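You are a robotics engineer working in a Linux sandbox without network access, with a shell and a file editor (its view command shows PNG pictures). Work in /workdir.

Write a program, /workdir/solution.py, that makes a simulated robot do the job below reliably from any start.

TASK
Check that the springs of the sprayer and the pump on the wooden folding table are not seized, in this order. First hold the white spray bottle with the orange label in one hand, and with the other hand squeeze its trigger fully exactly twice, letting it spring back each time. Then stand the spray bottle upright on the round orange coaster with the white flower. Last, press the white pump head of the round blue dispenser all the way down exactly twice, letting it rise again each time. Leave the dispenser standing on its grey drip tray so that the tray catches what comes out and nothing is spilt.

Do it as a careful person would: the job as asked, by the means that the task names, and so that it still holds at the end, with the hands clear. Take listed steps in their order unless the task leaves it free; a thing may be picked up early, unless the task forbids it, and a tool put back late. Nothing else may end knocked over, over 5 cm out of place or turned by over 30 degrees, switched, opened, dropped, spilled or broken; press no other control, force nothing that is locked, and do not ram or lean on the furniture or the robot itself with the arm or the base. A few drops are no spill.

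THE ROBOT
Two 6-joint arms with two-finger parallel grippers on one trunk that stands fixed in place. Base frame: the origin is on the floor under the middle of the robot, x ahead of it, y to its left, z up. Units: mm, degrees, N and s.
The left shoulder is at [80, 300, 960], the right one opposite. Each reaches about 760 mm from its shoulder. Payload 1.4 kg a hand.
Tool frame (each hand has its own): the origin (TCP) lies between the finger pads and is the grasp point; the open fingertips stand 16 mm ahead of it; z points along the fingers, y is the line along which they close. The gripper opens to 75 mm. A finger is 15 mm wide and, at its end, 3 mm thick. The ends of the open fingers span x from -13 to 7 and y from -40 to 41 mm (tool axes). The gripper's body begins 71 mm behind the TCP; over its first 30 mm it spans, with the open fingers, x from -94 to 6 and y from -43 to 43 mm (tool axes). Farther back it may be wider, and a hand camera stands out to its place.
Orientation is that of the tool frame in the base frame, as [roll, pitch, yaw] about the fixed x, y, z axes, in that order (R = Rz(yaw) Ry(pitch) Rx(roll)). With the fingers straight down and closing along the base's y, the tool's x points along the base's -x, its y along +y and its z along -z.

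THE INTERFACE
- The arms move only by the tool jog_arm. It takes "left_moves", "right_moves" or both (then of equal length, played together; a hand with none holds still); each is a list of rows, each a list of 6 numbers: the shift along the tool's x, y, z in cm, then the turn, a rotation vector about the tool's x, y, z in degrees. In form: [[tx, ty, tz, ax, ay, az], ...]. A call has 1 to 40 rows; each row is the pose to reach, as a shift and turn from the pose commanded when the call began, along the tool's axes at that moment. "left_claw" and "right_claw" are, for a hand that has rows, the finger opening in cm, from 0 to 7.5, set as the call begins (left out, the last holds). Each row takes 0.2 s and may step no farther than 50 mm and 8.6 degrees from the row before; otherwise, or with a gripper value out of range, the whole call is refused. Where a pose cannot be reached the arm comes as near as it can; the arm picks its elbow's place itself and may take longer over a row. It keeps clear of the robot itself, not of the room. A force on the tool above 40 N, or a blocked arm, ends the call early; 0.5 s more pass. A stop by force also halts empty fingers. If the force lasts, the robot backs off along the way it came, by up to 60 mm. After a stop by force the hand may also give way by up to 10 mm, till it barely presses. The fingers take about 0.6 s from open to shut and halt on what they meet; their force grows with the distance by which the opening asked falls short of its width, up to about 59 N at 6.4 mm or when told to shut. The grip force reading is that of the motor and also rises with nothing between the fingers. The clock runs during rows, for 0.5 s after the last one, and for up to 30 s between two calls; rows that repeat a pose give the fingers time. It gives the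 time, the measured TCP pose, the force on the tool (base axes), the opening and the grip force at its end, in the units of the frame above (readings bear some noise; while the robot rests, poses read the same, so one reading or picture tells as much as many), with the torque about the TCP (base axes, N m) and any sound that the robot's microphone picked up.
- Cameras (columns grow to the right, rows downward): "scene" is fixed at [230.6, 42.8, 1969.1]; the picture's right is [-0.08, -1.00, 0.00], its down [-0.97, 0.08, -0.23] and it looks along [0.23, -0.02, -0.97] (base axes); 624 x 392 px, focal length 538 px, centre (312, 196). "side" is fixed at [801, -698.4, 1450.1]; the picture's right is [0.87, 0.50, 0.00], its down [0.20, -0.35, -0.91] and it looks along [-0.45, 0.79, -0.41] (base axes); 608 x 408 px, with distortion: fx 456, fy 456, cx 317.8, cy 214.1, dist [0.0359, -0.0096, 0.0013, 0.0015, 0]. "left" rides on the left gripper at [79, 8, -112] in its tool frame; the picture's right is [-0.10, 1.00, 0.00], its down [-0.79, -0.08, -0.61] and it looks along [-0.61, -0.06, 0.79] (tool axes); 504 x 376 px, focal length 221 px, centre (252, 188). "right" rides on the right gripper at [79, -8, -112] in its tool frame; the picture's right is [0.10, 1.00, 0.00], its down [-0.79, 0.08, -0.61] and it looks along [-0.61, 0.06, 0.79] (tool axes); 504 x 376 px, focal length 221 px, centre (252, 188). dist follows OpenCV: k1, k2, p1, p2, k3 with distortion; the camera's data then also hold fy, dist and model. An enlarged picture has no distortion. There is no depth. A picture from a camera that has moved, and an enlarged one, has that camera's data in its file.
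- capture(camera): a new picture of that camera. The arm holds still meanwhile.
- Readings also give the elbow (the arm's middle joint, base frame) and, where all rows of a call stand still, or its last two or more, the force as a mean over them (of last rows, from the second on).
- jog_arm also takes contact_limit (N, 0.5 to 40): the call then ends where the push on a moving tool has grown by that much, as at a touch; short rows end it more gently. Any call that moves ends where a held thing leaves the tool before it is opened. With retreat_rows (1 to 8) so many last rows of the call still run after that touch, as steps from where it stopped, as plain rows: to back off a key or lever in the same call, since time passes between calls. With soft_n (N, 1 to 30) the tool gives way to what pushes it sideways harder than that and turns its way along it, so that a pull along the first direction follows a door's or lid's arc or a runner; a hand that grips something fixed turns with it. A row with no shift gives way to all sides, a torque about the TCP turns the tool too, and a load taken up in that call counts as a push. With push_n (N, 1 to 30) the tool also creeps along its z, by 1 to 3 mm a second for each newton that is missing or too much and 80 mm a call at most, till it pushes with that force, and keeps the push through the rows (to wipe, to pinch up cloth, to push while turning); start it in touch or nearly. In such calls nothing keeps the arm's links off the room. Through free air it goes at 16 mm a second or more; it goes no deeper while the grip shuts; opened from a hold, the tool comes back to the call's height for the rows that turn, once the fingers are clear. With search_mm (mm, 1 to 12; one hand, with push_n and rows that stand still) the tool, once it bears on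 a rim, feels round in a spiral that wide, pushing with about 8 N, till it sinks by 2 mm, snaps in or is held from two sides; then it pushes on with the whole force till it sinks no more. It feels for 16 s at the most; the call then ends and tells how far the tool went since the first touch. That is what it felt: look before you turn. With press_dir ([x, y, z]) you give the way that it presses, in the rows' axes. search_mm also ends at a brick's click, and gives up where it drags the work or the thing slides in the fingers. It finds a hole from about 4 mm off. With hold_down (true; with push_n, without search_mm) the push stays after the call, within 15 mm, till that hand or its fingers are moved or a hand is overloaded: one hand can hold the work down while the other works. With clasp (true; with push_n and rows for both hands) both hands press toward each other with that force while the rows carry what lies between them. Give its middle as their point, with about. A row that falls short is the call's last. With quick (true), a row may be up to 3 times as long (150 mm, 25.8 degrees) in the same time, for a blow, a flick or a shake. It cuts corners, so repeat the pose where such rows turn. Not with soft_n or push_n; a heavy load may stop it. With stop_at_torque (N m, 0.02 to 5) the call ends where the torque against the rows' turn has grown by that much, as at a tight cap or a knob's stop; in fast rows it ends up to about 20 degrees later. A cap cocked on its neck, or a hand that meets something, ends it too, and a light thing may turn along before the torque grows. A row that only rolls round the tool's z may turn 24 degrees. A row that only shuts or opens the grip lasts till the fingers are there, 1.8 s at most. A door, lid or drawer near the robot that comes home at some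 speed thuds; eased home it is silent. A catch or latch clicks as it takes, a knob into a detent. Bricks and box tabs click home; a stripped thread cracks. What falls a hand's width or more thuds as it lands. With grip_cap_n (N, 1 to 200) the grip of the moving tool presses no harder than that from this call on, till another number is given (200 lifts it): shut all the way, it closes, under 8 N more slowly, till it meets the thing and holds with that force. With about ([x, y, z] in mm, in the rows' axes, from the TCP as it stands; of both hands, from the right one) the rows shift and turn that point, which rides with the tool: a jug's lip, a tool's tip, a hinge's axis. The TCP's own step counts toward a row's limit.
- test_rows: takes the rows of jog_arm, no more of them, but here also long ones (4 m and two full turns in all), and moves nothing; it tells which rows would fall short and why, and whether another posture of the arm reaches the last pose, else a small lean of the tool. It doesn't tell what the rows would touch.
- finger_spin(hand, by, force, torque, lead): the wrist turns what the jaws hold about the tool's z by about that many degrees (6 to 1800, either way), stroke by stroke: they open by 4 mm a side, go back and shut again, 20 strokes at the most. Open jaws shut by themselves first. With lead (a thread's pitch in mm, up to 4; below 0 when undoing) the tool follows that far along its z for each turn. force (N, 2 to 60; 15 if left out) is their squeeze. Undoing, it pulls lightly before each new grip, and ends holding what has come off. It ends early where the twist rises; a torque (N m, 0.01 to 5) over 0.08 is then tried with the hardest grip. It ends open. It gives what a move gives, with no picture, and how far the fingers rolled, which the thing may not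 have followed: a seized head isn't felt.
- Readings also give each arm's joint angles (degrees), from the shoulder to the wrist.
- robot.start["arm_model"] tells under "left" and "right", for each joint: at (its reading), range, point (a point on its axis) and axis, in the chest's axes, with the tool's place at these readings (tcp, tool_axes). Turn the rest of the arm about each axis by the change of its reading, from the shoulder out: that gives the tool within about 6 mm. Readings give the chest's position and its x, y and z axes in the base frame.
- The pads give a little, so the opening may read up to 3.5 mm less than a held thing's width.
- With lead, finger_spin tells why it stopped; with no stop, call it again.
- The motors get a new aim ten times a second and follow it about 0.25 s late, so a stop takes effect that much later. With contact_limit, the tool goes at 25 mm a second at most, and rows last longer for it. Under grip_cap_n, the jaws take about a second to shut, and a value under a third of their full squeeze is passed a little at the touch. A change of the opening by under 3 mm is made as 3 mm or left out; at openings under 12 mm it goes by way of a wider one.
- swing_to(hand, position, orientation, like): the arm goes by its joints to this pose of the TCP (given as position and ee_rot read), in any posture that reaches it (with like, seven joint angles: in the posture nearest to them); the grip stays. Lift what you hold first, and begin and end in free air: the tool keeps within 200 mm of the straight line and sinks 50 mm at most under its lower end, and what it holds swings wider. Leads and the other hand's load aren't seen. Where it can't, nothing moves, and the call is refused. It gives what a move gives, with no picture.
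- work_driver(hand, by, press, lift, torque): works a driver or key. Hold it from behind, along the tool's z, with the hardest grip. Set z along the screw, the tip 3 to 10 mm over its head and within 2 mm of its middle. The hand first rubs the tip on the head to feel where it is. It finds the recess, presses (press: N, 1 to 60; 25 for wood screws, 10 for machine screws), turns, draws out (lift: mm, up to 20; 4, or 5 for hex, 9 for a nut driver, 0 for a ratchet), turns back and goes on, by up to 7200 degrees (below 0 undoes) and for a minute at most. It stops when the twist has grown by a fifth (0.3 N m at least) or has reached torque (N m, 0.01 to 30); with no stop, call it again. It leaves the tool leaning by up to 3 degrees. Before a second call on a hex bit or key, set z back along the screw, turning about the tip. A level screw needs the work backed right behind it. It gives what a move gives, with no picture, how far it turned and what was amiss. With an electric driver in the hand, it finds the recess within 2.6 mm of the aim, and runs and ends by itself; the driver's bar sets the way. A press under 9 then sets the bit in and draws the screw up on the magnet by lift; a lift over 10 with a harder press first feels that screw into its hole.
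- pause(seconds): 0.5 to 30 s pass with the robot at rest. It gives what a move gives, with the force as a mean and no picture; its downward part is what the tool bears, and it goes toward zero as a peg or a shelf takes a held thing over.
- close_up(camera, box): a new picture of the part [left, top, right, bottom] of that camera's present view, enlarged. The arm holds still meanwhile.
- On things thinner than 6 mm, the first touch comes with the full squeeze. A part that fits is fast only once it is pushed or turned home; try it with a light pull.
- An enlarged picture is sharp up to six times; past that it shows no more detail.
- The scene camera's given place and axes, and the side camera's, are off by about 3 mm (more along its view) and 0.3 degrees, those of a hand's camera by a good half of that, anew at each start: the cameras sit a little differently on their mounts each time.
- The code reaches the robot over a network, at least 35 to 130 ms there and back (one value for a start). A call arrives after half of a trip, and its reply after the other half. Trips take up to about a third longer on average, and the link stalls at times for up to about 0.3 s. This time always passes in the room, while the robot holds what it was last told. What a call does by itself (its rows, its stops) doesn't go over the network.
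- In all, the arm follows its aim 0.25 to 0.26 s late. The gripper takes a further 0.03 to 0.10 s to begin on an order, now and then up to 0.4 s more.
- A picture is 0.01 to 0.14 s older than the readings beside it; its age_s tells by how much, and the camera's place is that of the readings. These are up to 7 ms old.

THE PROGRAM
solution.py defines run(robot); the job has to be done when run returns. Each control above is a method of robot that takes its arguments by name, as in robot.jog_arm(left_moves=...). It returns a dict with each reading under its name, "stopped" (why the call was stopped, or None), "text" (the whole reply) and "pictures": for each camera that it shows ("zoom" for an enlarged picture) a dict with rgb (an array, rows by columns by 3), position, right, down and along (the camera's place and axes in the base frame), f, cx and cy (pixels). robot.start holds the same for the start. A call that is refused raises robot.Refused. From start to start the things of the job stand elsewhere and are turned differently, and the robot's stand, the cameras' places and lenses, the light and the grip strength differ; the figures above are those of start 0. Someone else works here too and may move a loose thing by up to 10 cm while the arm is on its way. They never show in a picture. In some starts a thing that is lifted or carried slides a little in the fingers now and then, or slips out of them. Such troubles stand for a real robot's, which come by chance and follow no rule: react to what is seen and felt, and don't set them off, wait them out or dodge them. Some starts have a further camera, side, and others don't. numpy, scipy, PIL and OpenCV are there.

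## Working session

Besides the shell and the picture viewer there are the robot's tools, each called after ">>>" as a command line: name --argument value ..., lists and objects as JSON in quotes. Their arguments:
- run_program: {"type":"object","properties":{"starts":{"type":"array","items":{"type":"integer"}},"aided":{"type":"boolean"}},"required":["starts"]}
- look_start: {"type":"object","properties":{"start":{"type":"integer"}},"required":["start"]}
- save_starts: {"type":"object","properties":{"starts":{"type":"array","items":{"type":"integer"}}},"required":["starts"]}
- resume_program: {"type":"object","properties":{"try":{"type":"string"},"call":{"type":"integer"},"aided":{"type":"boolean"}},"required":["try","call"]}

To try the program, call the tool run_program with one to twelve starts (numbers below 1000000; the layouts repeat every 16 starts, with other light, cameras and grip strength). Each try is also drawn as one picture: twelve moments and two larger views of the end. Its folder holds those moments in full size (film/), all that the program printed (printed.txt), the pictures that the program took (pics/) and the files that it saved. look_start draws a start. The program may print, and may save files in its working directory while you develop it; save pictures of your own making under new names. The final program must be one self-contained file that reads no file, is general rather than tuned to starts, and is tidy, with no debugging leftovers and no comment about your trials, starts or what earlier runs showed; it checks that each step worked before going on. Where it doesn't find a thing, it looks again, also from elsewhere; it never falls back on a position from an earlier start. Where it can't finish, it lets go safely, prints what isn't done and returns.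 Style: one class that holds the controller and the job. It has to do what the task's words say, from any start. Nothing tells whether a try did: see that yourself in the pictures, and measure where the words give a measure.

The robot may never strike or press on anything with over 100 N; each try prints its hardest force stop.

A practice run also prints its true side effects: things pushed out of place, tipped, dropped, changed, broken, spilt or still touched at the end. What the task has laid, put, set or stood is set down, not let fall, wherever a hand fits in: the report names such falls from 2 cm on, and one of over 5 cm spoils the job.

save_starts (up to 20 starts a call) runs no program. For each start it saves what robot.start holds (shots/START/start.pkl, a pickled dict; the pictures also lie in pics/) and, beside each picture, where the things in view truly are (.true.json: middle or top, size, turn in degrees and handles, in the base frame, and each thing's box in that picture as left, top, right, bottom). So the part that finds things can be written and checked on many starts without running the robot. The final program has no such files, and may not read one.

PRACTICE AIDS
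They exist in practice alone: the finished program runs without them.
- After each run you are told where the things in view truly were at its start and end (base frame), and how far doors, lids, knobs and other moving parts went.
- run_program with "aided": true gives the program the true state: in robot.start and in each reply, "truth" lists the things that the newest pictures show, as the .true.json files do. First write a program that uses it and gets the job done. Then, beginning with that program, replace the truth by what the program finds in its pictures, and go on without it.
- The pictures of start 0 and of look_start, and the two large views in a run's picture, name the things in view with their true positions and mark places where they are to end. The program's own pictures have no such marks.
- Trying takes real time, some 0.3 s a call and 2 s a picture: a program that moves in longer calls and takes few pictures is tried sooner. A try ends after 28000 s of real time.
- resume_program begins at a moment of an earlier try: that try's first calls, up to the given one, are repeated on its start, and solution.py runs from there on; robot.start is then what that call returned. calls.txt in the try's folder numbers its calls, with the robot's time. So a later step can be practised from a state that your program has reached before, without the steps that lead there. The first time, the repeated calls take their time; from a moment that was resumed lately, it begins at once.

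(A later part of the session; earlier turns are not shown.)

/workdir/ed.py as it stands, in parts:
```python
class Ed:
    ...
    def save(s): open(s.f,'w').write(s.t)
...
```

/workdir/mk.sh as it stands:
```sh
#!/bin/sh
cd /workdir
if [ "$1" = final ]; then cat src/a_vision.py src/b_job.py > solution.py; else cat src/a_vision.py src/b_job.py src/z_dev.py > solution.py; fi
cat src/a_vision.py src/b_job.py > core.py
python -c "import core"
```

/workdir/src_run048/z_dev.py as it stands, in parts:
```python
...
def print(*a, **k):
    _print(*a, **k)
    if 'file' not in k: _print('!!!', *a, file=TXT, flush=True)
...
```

```bash
cd /workdir && cat > sheet49.py <<'E'
import glob,re
from PIL import Image, ImageDraw
runs=sorted(glob.glob('runs/049_*'))
W,H=250,186
for k in (0,1):
    S=Image.new('RGB',(7*W,5*H))
    for i,r in enumerate(runs[5*k:5*k+5]):
        L=sorted(glob.glob(r+'/pics/*_left.png'))[-5:]
        Z=sorted(glob.glob(r+'/pics/*_zoom.png'))
        last=int(L[-1].split('/')[-1][:3])
        Z=[z for z in Z if int(z.split('/')[-1][:3])>last]
        for j,p in enumerate(L+[Z[0],Z[-1]]):
            im=Image.open(p).convert('RGB').resize((W,H))
            if j<5: im=im.rotate(180)
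            ImageDraw.Draw(im).text((2,2),r[-5:]+' '+p.split('/')[-1],fill=(255,0,0))
            S.paste(im,(j*W,i*H))
    S.save(f'sheet49_{k}.png')
E
python3 sheet49.py
python3 - <<'E'
import glob
for r in sorted(glob.glob('/workdir/runs/049_*')):
    ps=[p.split('/')[-1][:-4] for p in sorted(glob.glob(r+'/pics/*.png')) if 'left' in p.split('/')[-1] or 'right' in p.split('/')[-1]]
    print(r[-5:],' '.join(p.replace('_left','L').replace('_right','r') for p in ps[2:]))
E
```

```text
52010 020r 022r 048r 050r 066r 068r 069r 073L 076L 082r 083L 092L 100r 101L 109L 117r 119L 134r 154L 157L 207L 209L 219L 222L 232L 235L
52011 020r 022r 037r 040r 063r 065r 081r 083r 084r 088L 090L 096r 097L 105L 114r 115L 123L 131r 132L 146r 164L 166L 227L 229L 239L 242L 252L 255L
52012 019r 022r 047r 050r 066r 086r 088r 104r 106r 107r 111L 113L 119r 120L 128L 136r 137L 145L 153r 154L 164r 183L 185L 245L 247L 257L 260L 270L 273L
52013 019r 022r 037r 057r 060r 076r 078r 079r 084L 086L 092r 093L 101L 110r 111L 119L 127r 128L 143r 163L 165L 227L 229L 239L 243L 252L 256L
52014 020r 022r 048r 050r 066r 069r 072r 073r 077L 079L 085r 086L 094L 103r 104L 112L 120r 121L 132r 150L 152L 211L 213L 223L 226L 236L 239L
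52015 019r 022r 037r 040r 041r 044L 047L 052r 053L 064L 072r 073L 083L 091r 092L 104r 123L 126L 181L 183L 193L 195L 199L 209L 211L 214L
63009 020r 022r 040r 065r 068r 084r 086r 087r 091L 093L 099r 100L 108L 116r 117L 126L 134r 135L 149r 167L 170L 225L 227L 237L 240L 250L 254L
63016 020r 022r 049r 051r 067r 069r 070r 074L 076L 082r 083L 091L 100r 101L 109L 117r 118L 131r 150L 152L 210L 213L 223L 226L 236L 239L
63018 020r 022r 047r 050r 066r 068r 074r 077L 080L 085r 086L 093r 094L 103r 104L 110r 112L 120r 121L 129r 150r 152r 167r 169r 170r 174L 176L 181r 182L 190L 198r 199L 210L 217r 218L 232r 252r 254r 267r 273r 290L 292L 348L 350L 360L 363L 372L 376L
63020 020r 022r 047r 050r 066r 068r 070r 074L 077L 082r 083L 094L 102r 103L 112L 121r 122L 132r 151L 153L 209L 211L 221L 225L 235L 238L
```

View /workdir/sheet49_0.png

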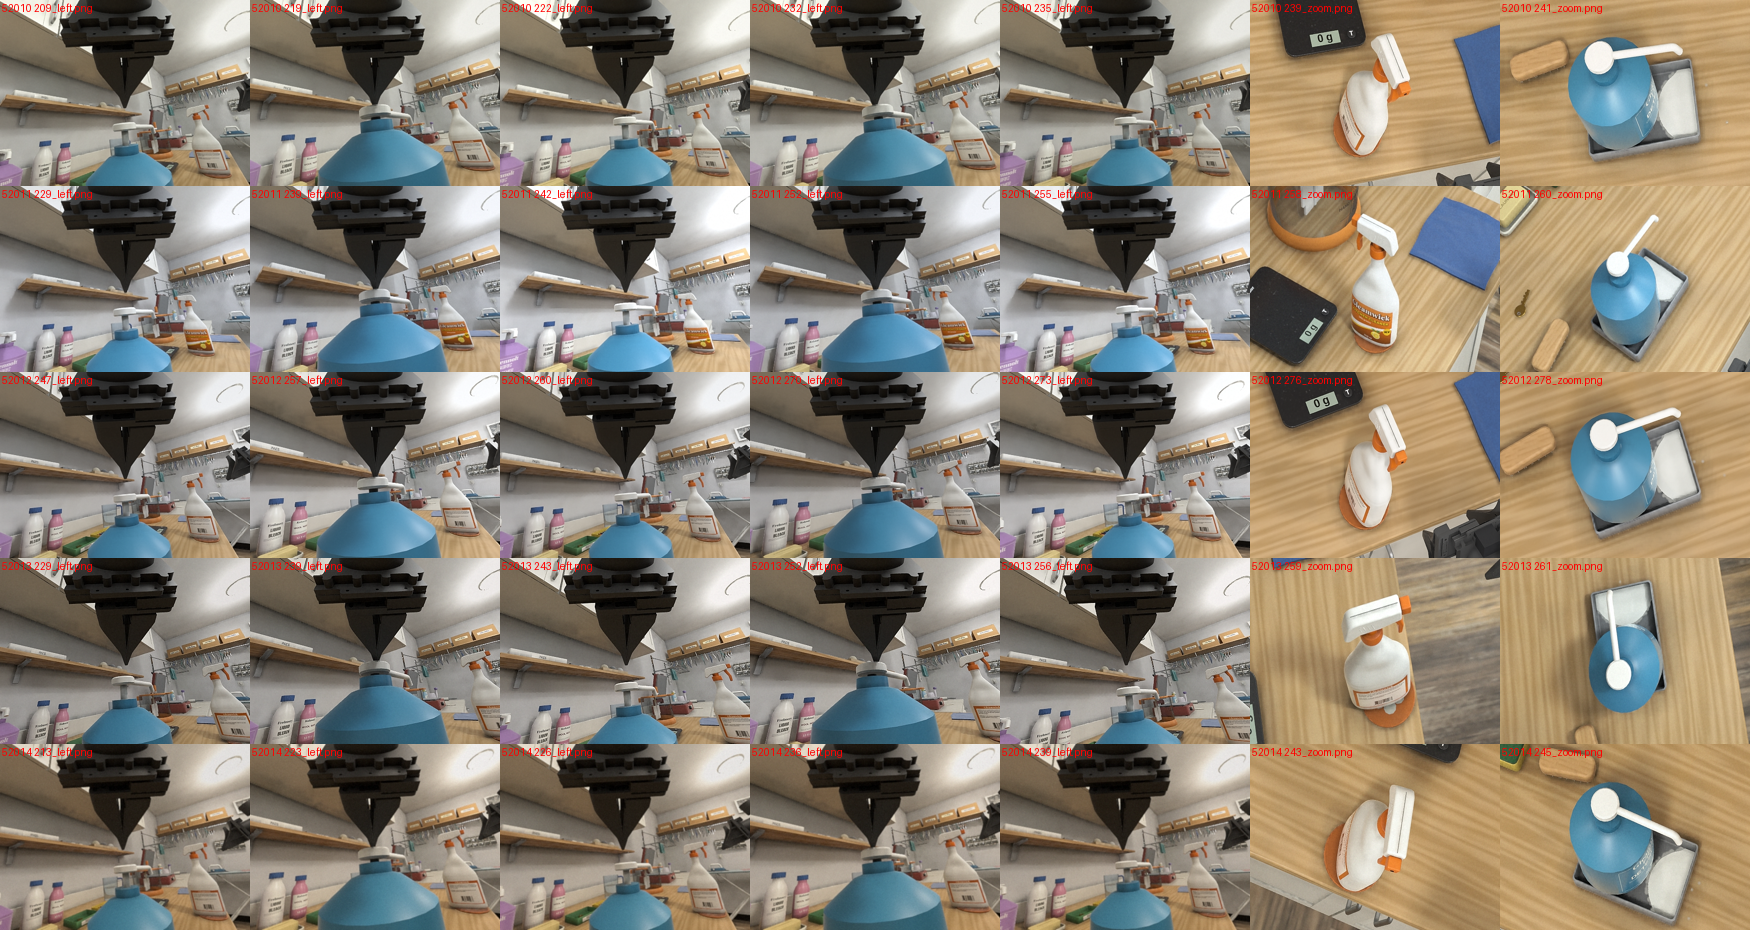

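View /workdir/sheet49_1.png

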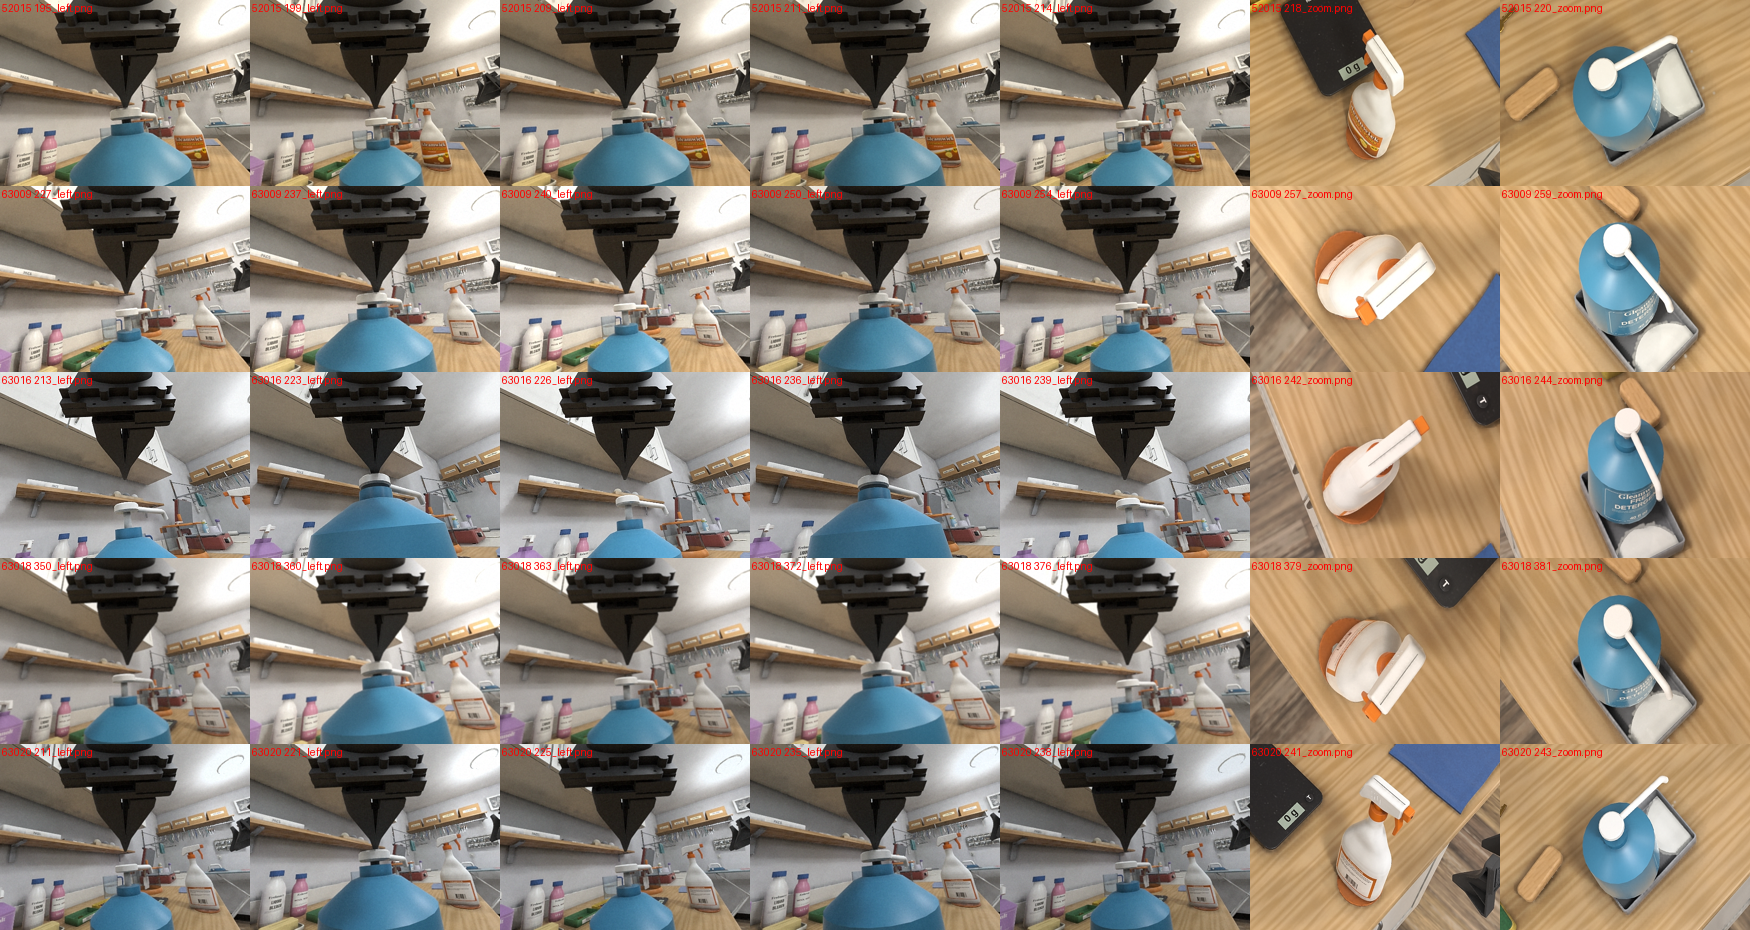

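```bash
cd /workdir && python3 - <<'E'
from PIL import Image, ImageDraw
r='runs/049_start63018/pics/'
ps='085_right 086_left 093_right 094_left 103_right 104_left 110_right 112_left 120_right 121_left 129_right 182_left 190_left 199_left 210_left 218_left'.split()
W,H=400,298
S=Image.new('RGB',(4*W,4*H))
for i,p in enumerate(ps):
    im=Image.open(r+p+'.png').convert('RGB').resize((W,H)).rotate(180)
    ImageDraw.Draw(im).text((2,2),p,fill=(255,0,0))
    S.paste(im,(i%4*W,i//4*H))
S.save('sheet63018.png')
E
sed -n 66,135p runs/049_start63018/calls.txt | tr '\n' ';'
```

```text
66 80.7 s jog_arm;67 80.8 s capture;68 82.1 s jog_arm;69 83.1 s jog_arm;70 84.1 s jog_arm;71 85.0 s jog_arm;72 85.1 s capture;73 85.5 s capture;74 86.7 s jog_arm;75 87.4 s jog_arm;76 88.2 s jog_arm;77 89.1 s jog_arm;78 90.1 s jog_arm;79 90.2 s capture;80 90.4 s capture;81 91.7 s jog_arm;82 92.7 s jog_arm;83 93.7 s jog_arm;84 94.6 s jog_arm;85 95.8 s jog_arm;86 97.3 s jog_arm;87 97.4 s capture;88 97.7 s capture;89 99.0 s jog_arm;90 99.8 s jog_arm;91 100.5 s jog_arm;92 101.5 s jog_arm;93 102.4 s jog_arm;94 102.5 s capture;95 102.8 s capture;96 104.5 s jog_arm;97 105.2 s jog_arm;98 106.0 s jog_arm;99 106.7 s jog_arm;100 107.8 s jog_arm;101 108.8 s jog_arm;102 108.8 s capture;103 109.1 s capture;104 110.4 s jog_arm;105 111.3 s jog_arm;106 112.3 s jog_arm;107 113.3 s jog_arm;108 114.2 s jog_arm;109 116.4 s jog_arm;110 116.4 s capture;111 118.8 s jog_arm;112 121.2 s jog_arm;113 122.4 s jog_arm;114 123.2 s jog_arm;115 123.9 s jog_arm;116 124.7 s jog_arm;117 126.4 s jog_arm;118 127.6 s jog_arm;119 129.0 s jog_arm;120 130.9 s jog_arm;121 133.6 s jog_arm;122 133.6 s close_up;123 134.0 s close_up;124 134.3 s close_up;125 136.1 s jog_arm;126 138.6 s jog_arm;127 138.6 s close_up;128 139.0 s capture;129 141.5 s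 jog_arm;130 141.6 s capture;131 143.1 s jog_arm;132 144.2 s jog_arm;133 145.2 s jog_arm;134 146.2 s jog_arm;135 147.3 s jog_arm;
```

View /workdir/sheet63018.png

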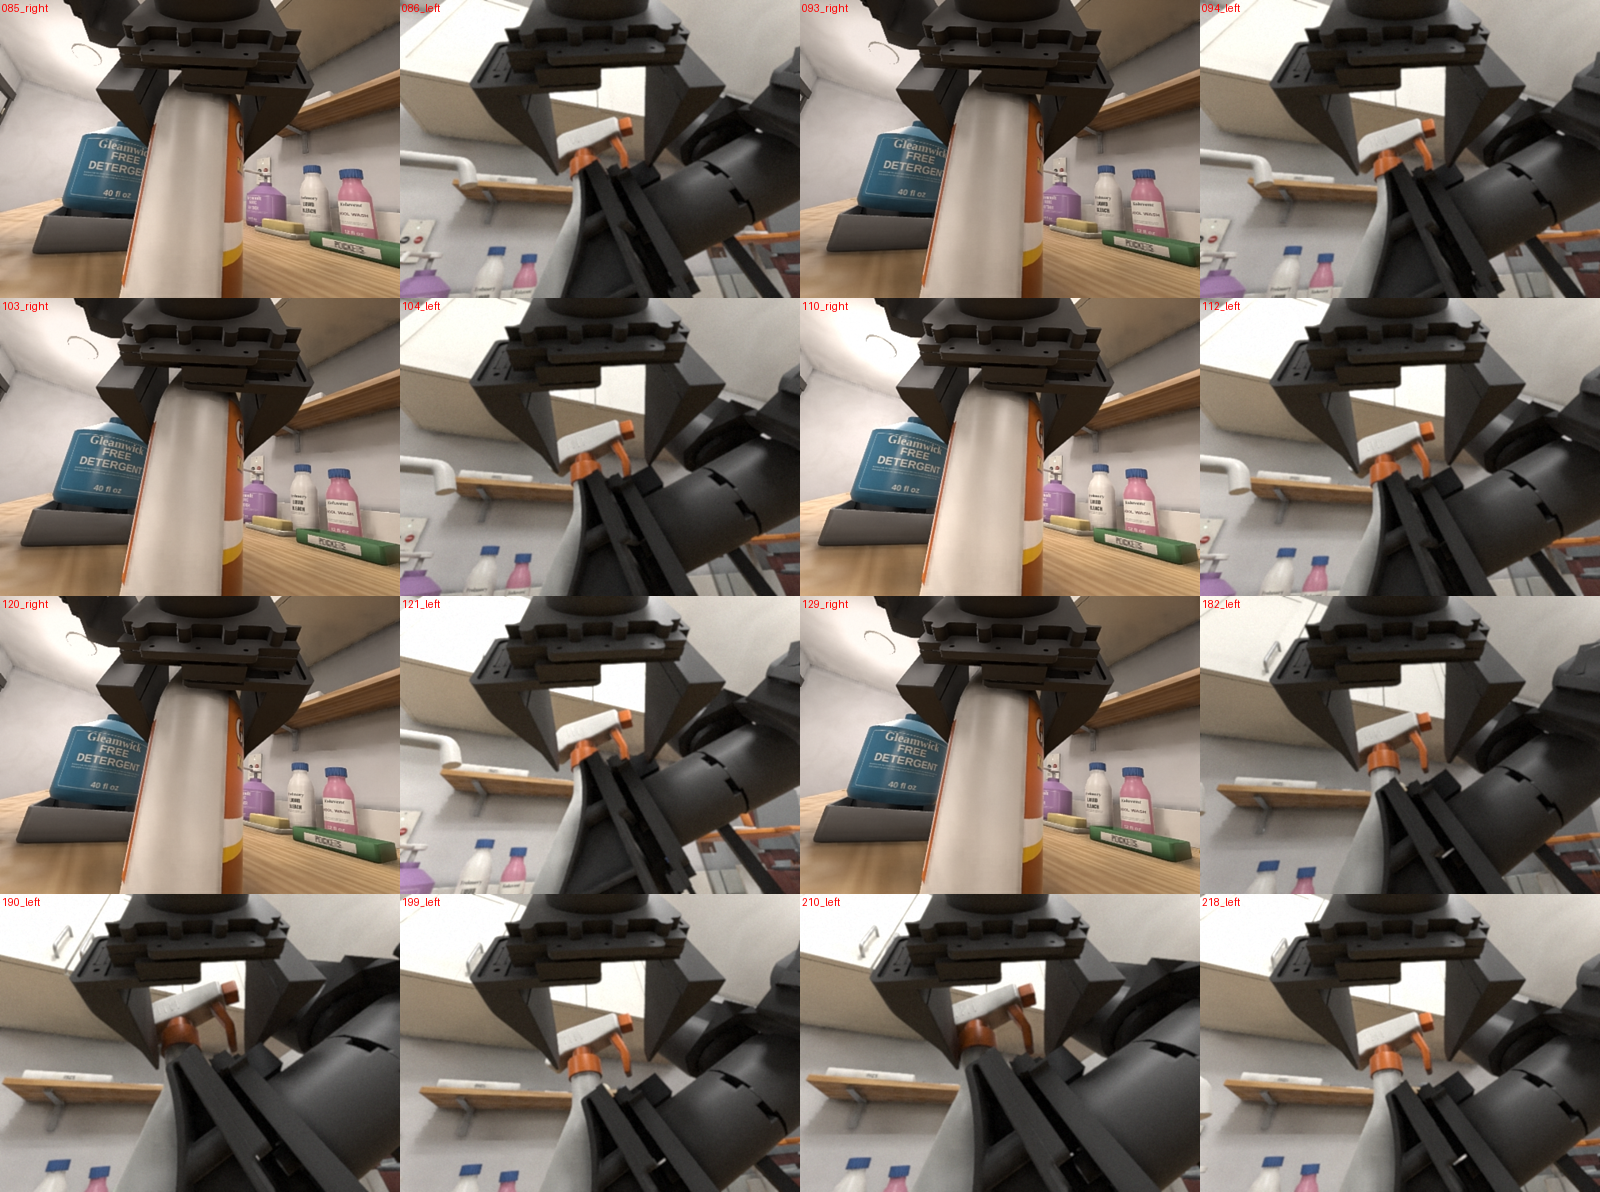

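```bash
cd /workdir && printf 'def run(robot):\n    robot.pause(seconds=0.5)\n' > solution.py
```

```text
(no output)
```

>>> resume_program --try "049_start63018" --call 121

```text
start 63018: the program ran to its end; ended at 135 s after 1 calls; force stops 0; side effects: none; picture: runs/050_start63018/film.png
truly, at the start (base frame, mm): stain spray middle [601.0, -11.0, 1015.0], turned 103.0 degrees; stain spray trigger middle [609.0, -47.0, 1105.0], turned to -0.0 degrees (shut 0.0, open 20.0); orange felt coaster with transfer middle [503.0, -258.0, 882.0], turned -23.0 degrees; detergent pump middle [579.0, 177.0, 1076.0], slid to -0.0 (shut 0.0, open 18.0); odds and ends tray middle [579.0, 175.0, 895.0], turned 90.0 degrees; detergent dispenser middle [579.0, 200.0, 980.0], turned 0.0 degrees; kitchen scale tare button middle [673.0, -285.0, 899.0], slid to -0.0 (shut 0.0, open 2.0); stain brush middle [679.0, 340.0, 897.0], turned -80.0 degrees; stain kit drawer middle [647.0, 360.0, 750.0], slid to 0.0 (shut 0.0, open 336.0); sponge middle [679.0, 470.0, 896.0]; blue washcloth middle [543.0, -602.0, 883.0], its own corners [[436.0, -505.0, 883.0], [444.0, -703.0, 883.0], [643.0, -695.0, 884.0], [635.0, -498.0, 884.0]], 100% lying open; sock drawer middle [647.0, -80.0, 750.0], slid to -0.0 (shut 0.0, open 336.0); spare pacs drawer middle [647.0, -520.0, 750.0], slid to 0.0 (shut 0.0, open 336.0); kitchen scale middle [759.0, -230.0, 889.0], turned -90.0 degrees; brass door key middle [835.0, 345.0, 881.0], turned -70.0 degrees; dosing cup middle [789.0, 510.0, 910.0], turned -90.0 degrees
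truly, at the end (base frame, mm): stain spray middle [619.0, -28.0, 1015.0], turned 54.0 degrees; stain spray trigger middle [597.0, -57.0, 1105.0], turned to -0.0 degrees (shut 0.0, open 20.0); orange felt coaster with transfer middle [503.0, -258.0, 882.0], turned -23.0 degrees; detergent pump middle [579.0, 177.0, 1076.0], slid to -0.0 (shut 0.0, open 18.0); detergent dispenser middle [579.0, 200.0, 980.0], turned 0.0 degrees; odds and ends tray middle [579.0, 175.0, 895.0], turned 90.0 degrees; stain brush middle [679.0, 340.0, 897.0], turned -80.0 degrees; kitchen scale tare button middle [673.0, -285.0, 899.0], slid to -0.0 (shut 0.0, open 2.0); sponge middle [679.0, 470.0, 896.0]
truly, parts that move: stain spray trigger turns from 0 (shut) to 20 (open) degrees: -0 at the start, -0 to -0 on the way, -0 at the end; detergent pump slides from 0 (shut) to 18 (open) mm: -0 at the start, -0 to -0 on the way, -0 at the end; kitchen scale tare button slides from 0 (shut) to 2 (open) mm: -0 at the start, -0 to -0 on the way, -0 at the end; stain kit drawer slides from 0 (shut) to 336 (open) mm: 0 at the start, 0 to 0 on the way, 0 at the end; sock drawer slides from 0 (shut) to 336 (open) mm: -0 at the start, -0 to -0 on the way, -0 at the end; spare pacs drawer slides from 0 (shut) to 336 (open) mm: 0 at the start, 0 to 0 on the way, 0 at the end; clothes peg leg turns from 0 (shut) to 22 (open) degrees: -0 at the start, -0 to -0 on the way, -0 at the end; clothes peg leg turns from 0 (shut) to 22 (open) degrees: -0 at the start, -0 to -0 on the way, -0 at the end
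```

```bash
cd /workdir && ./mk.sh final && cmp solution.py runs/049_start63018/solution.py && cmp solution.py runs/048_start52000/solution.py && echo restored; grep -n "^import\|^from\|^class\|print(" solution.py; grep -n -i "truth\|open(\|trial\|debug\|earlier run" solution.py; sed -n 1,30p solution.py
```

```text
restored
8:from contextlib import suppress
10:import cv2
11:import numpy as np
12:from scipy.spatial import ConvexHull
13:from scipy.spatial.transform import Rotation
405:class Job:
1212:                    print("The job is done.")
1215:                print(f"Trying again: {trouble}.")
1218:        print("Not done:", ", ".join(self.undone()) or "the last check")
"""Works the trigger of the spray bottle twice, stands the bottle on the coaster
and presses the pump of the dispenser twice.

Things are found by fitting the outlines of solid models to the pictures. The fixed
cameras tell where they stand; the hand cameras correct the arms on the way there.
A pose is a pair (position in mm, rotation matrix); angles are in degrees.
"""
from contextlib import suppress

import cv2
import numpy as np
from scipy.spatial import ConvexHull
from scipy.spatial.transform import Rotation

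TABLE = 880.0
UP = np.array([0.0, 0.0, 1.0])
WHITE, ORANGE, BLUE, EDGE = range(4)


# ---------------------------------------------------------------- geometry

def unit(v):
    return v / (np.linalg.norm(v, axis=-1, keepdims=True) + 1e-9)


def ramp(value, low, high):
    return np.clip((value - low) / (high - low), 0, 1)


def wrap(angle):
```

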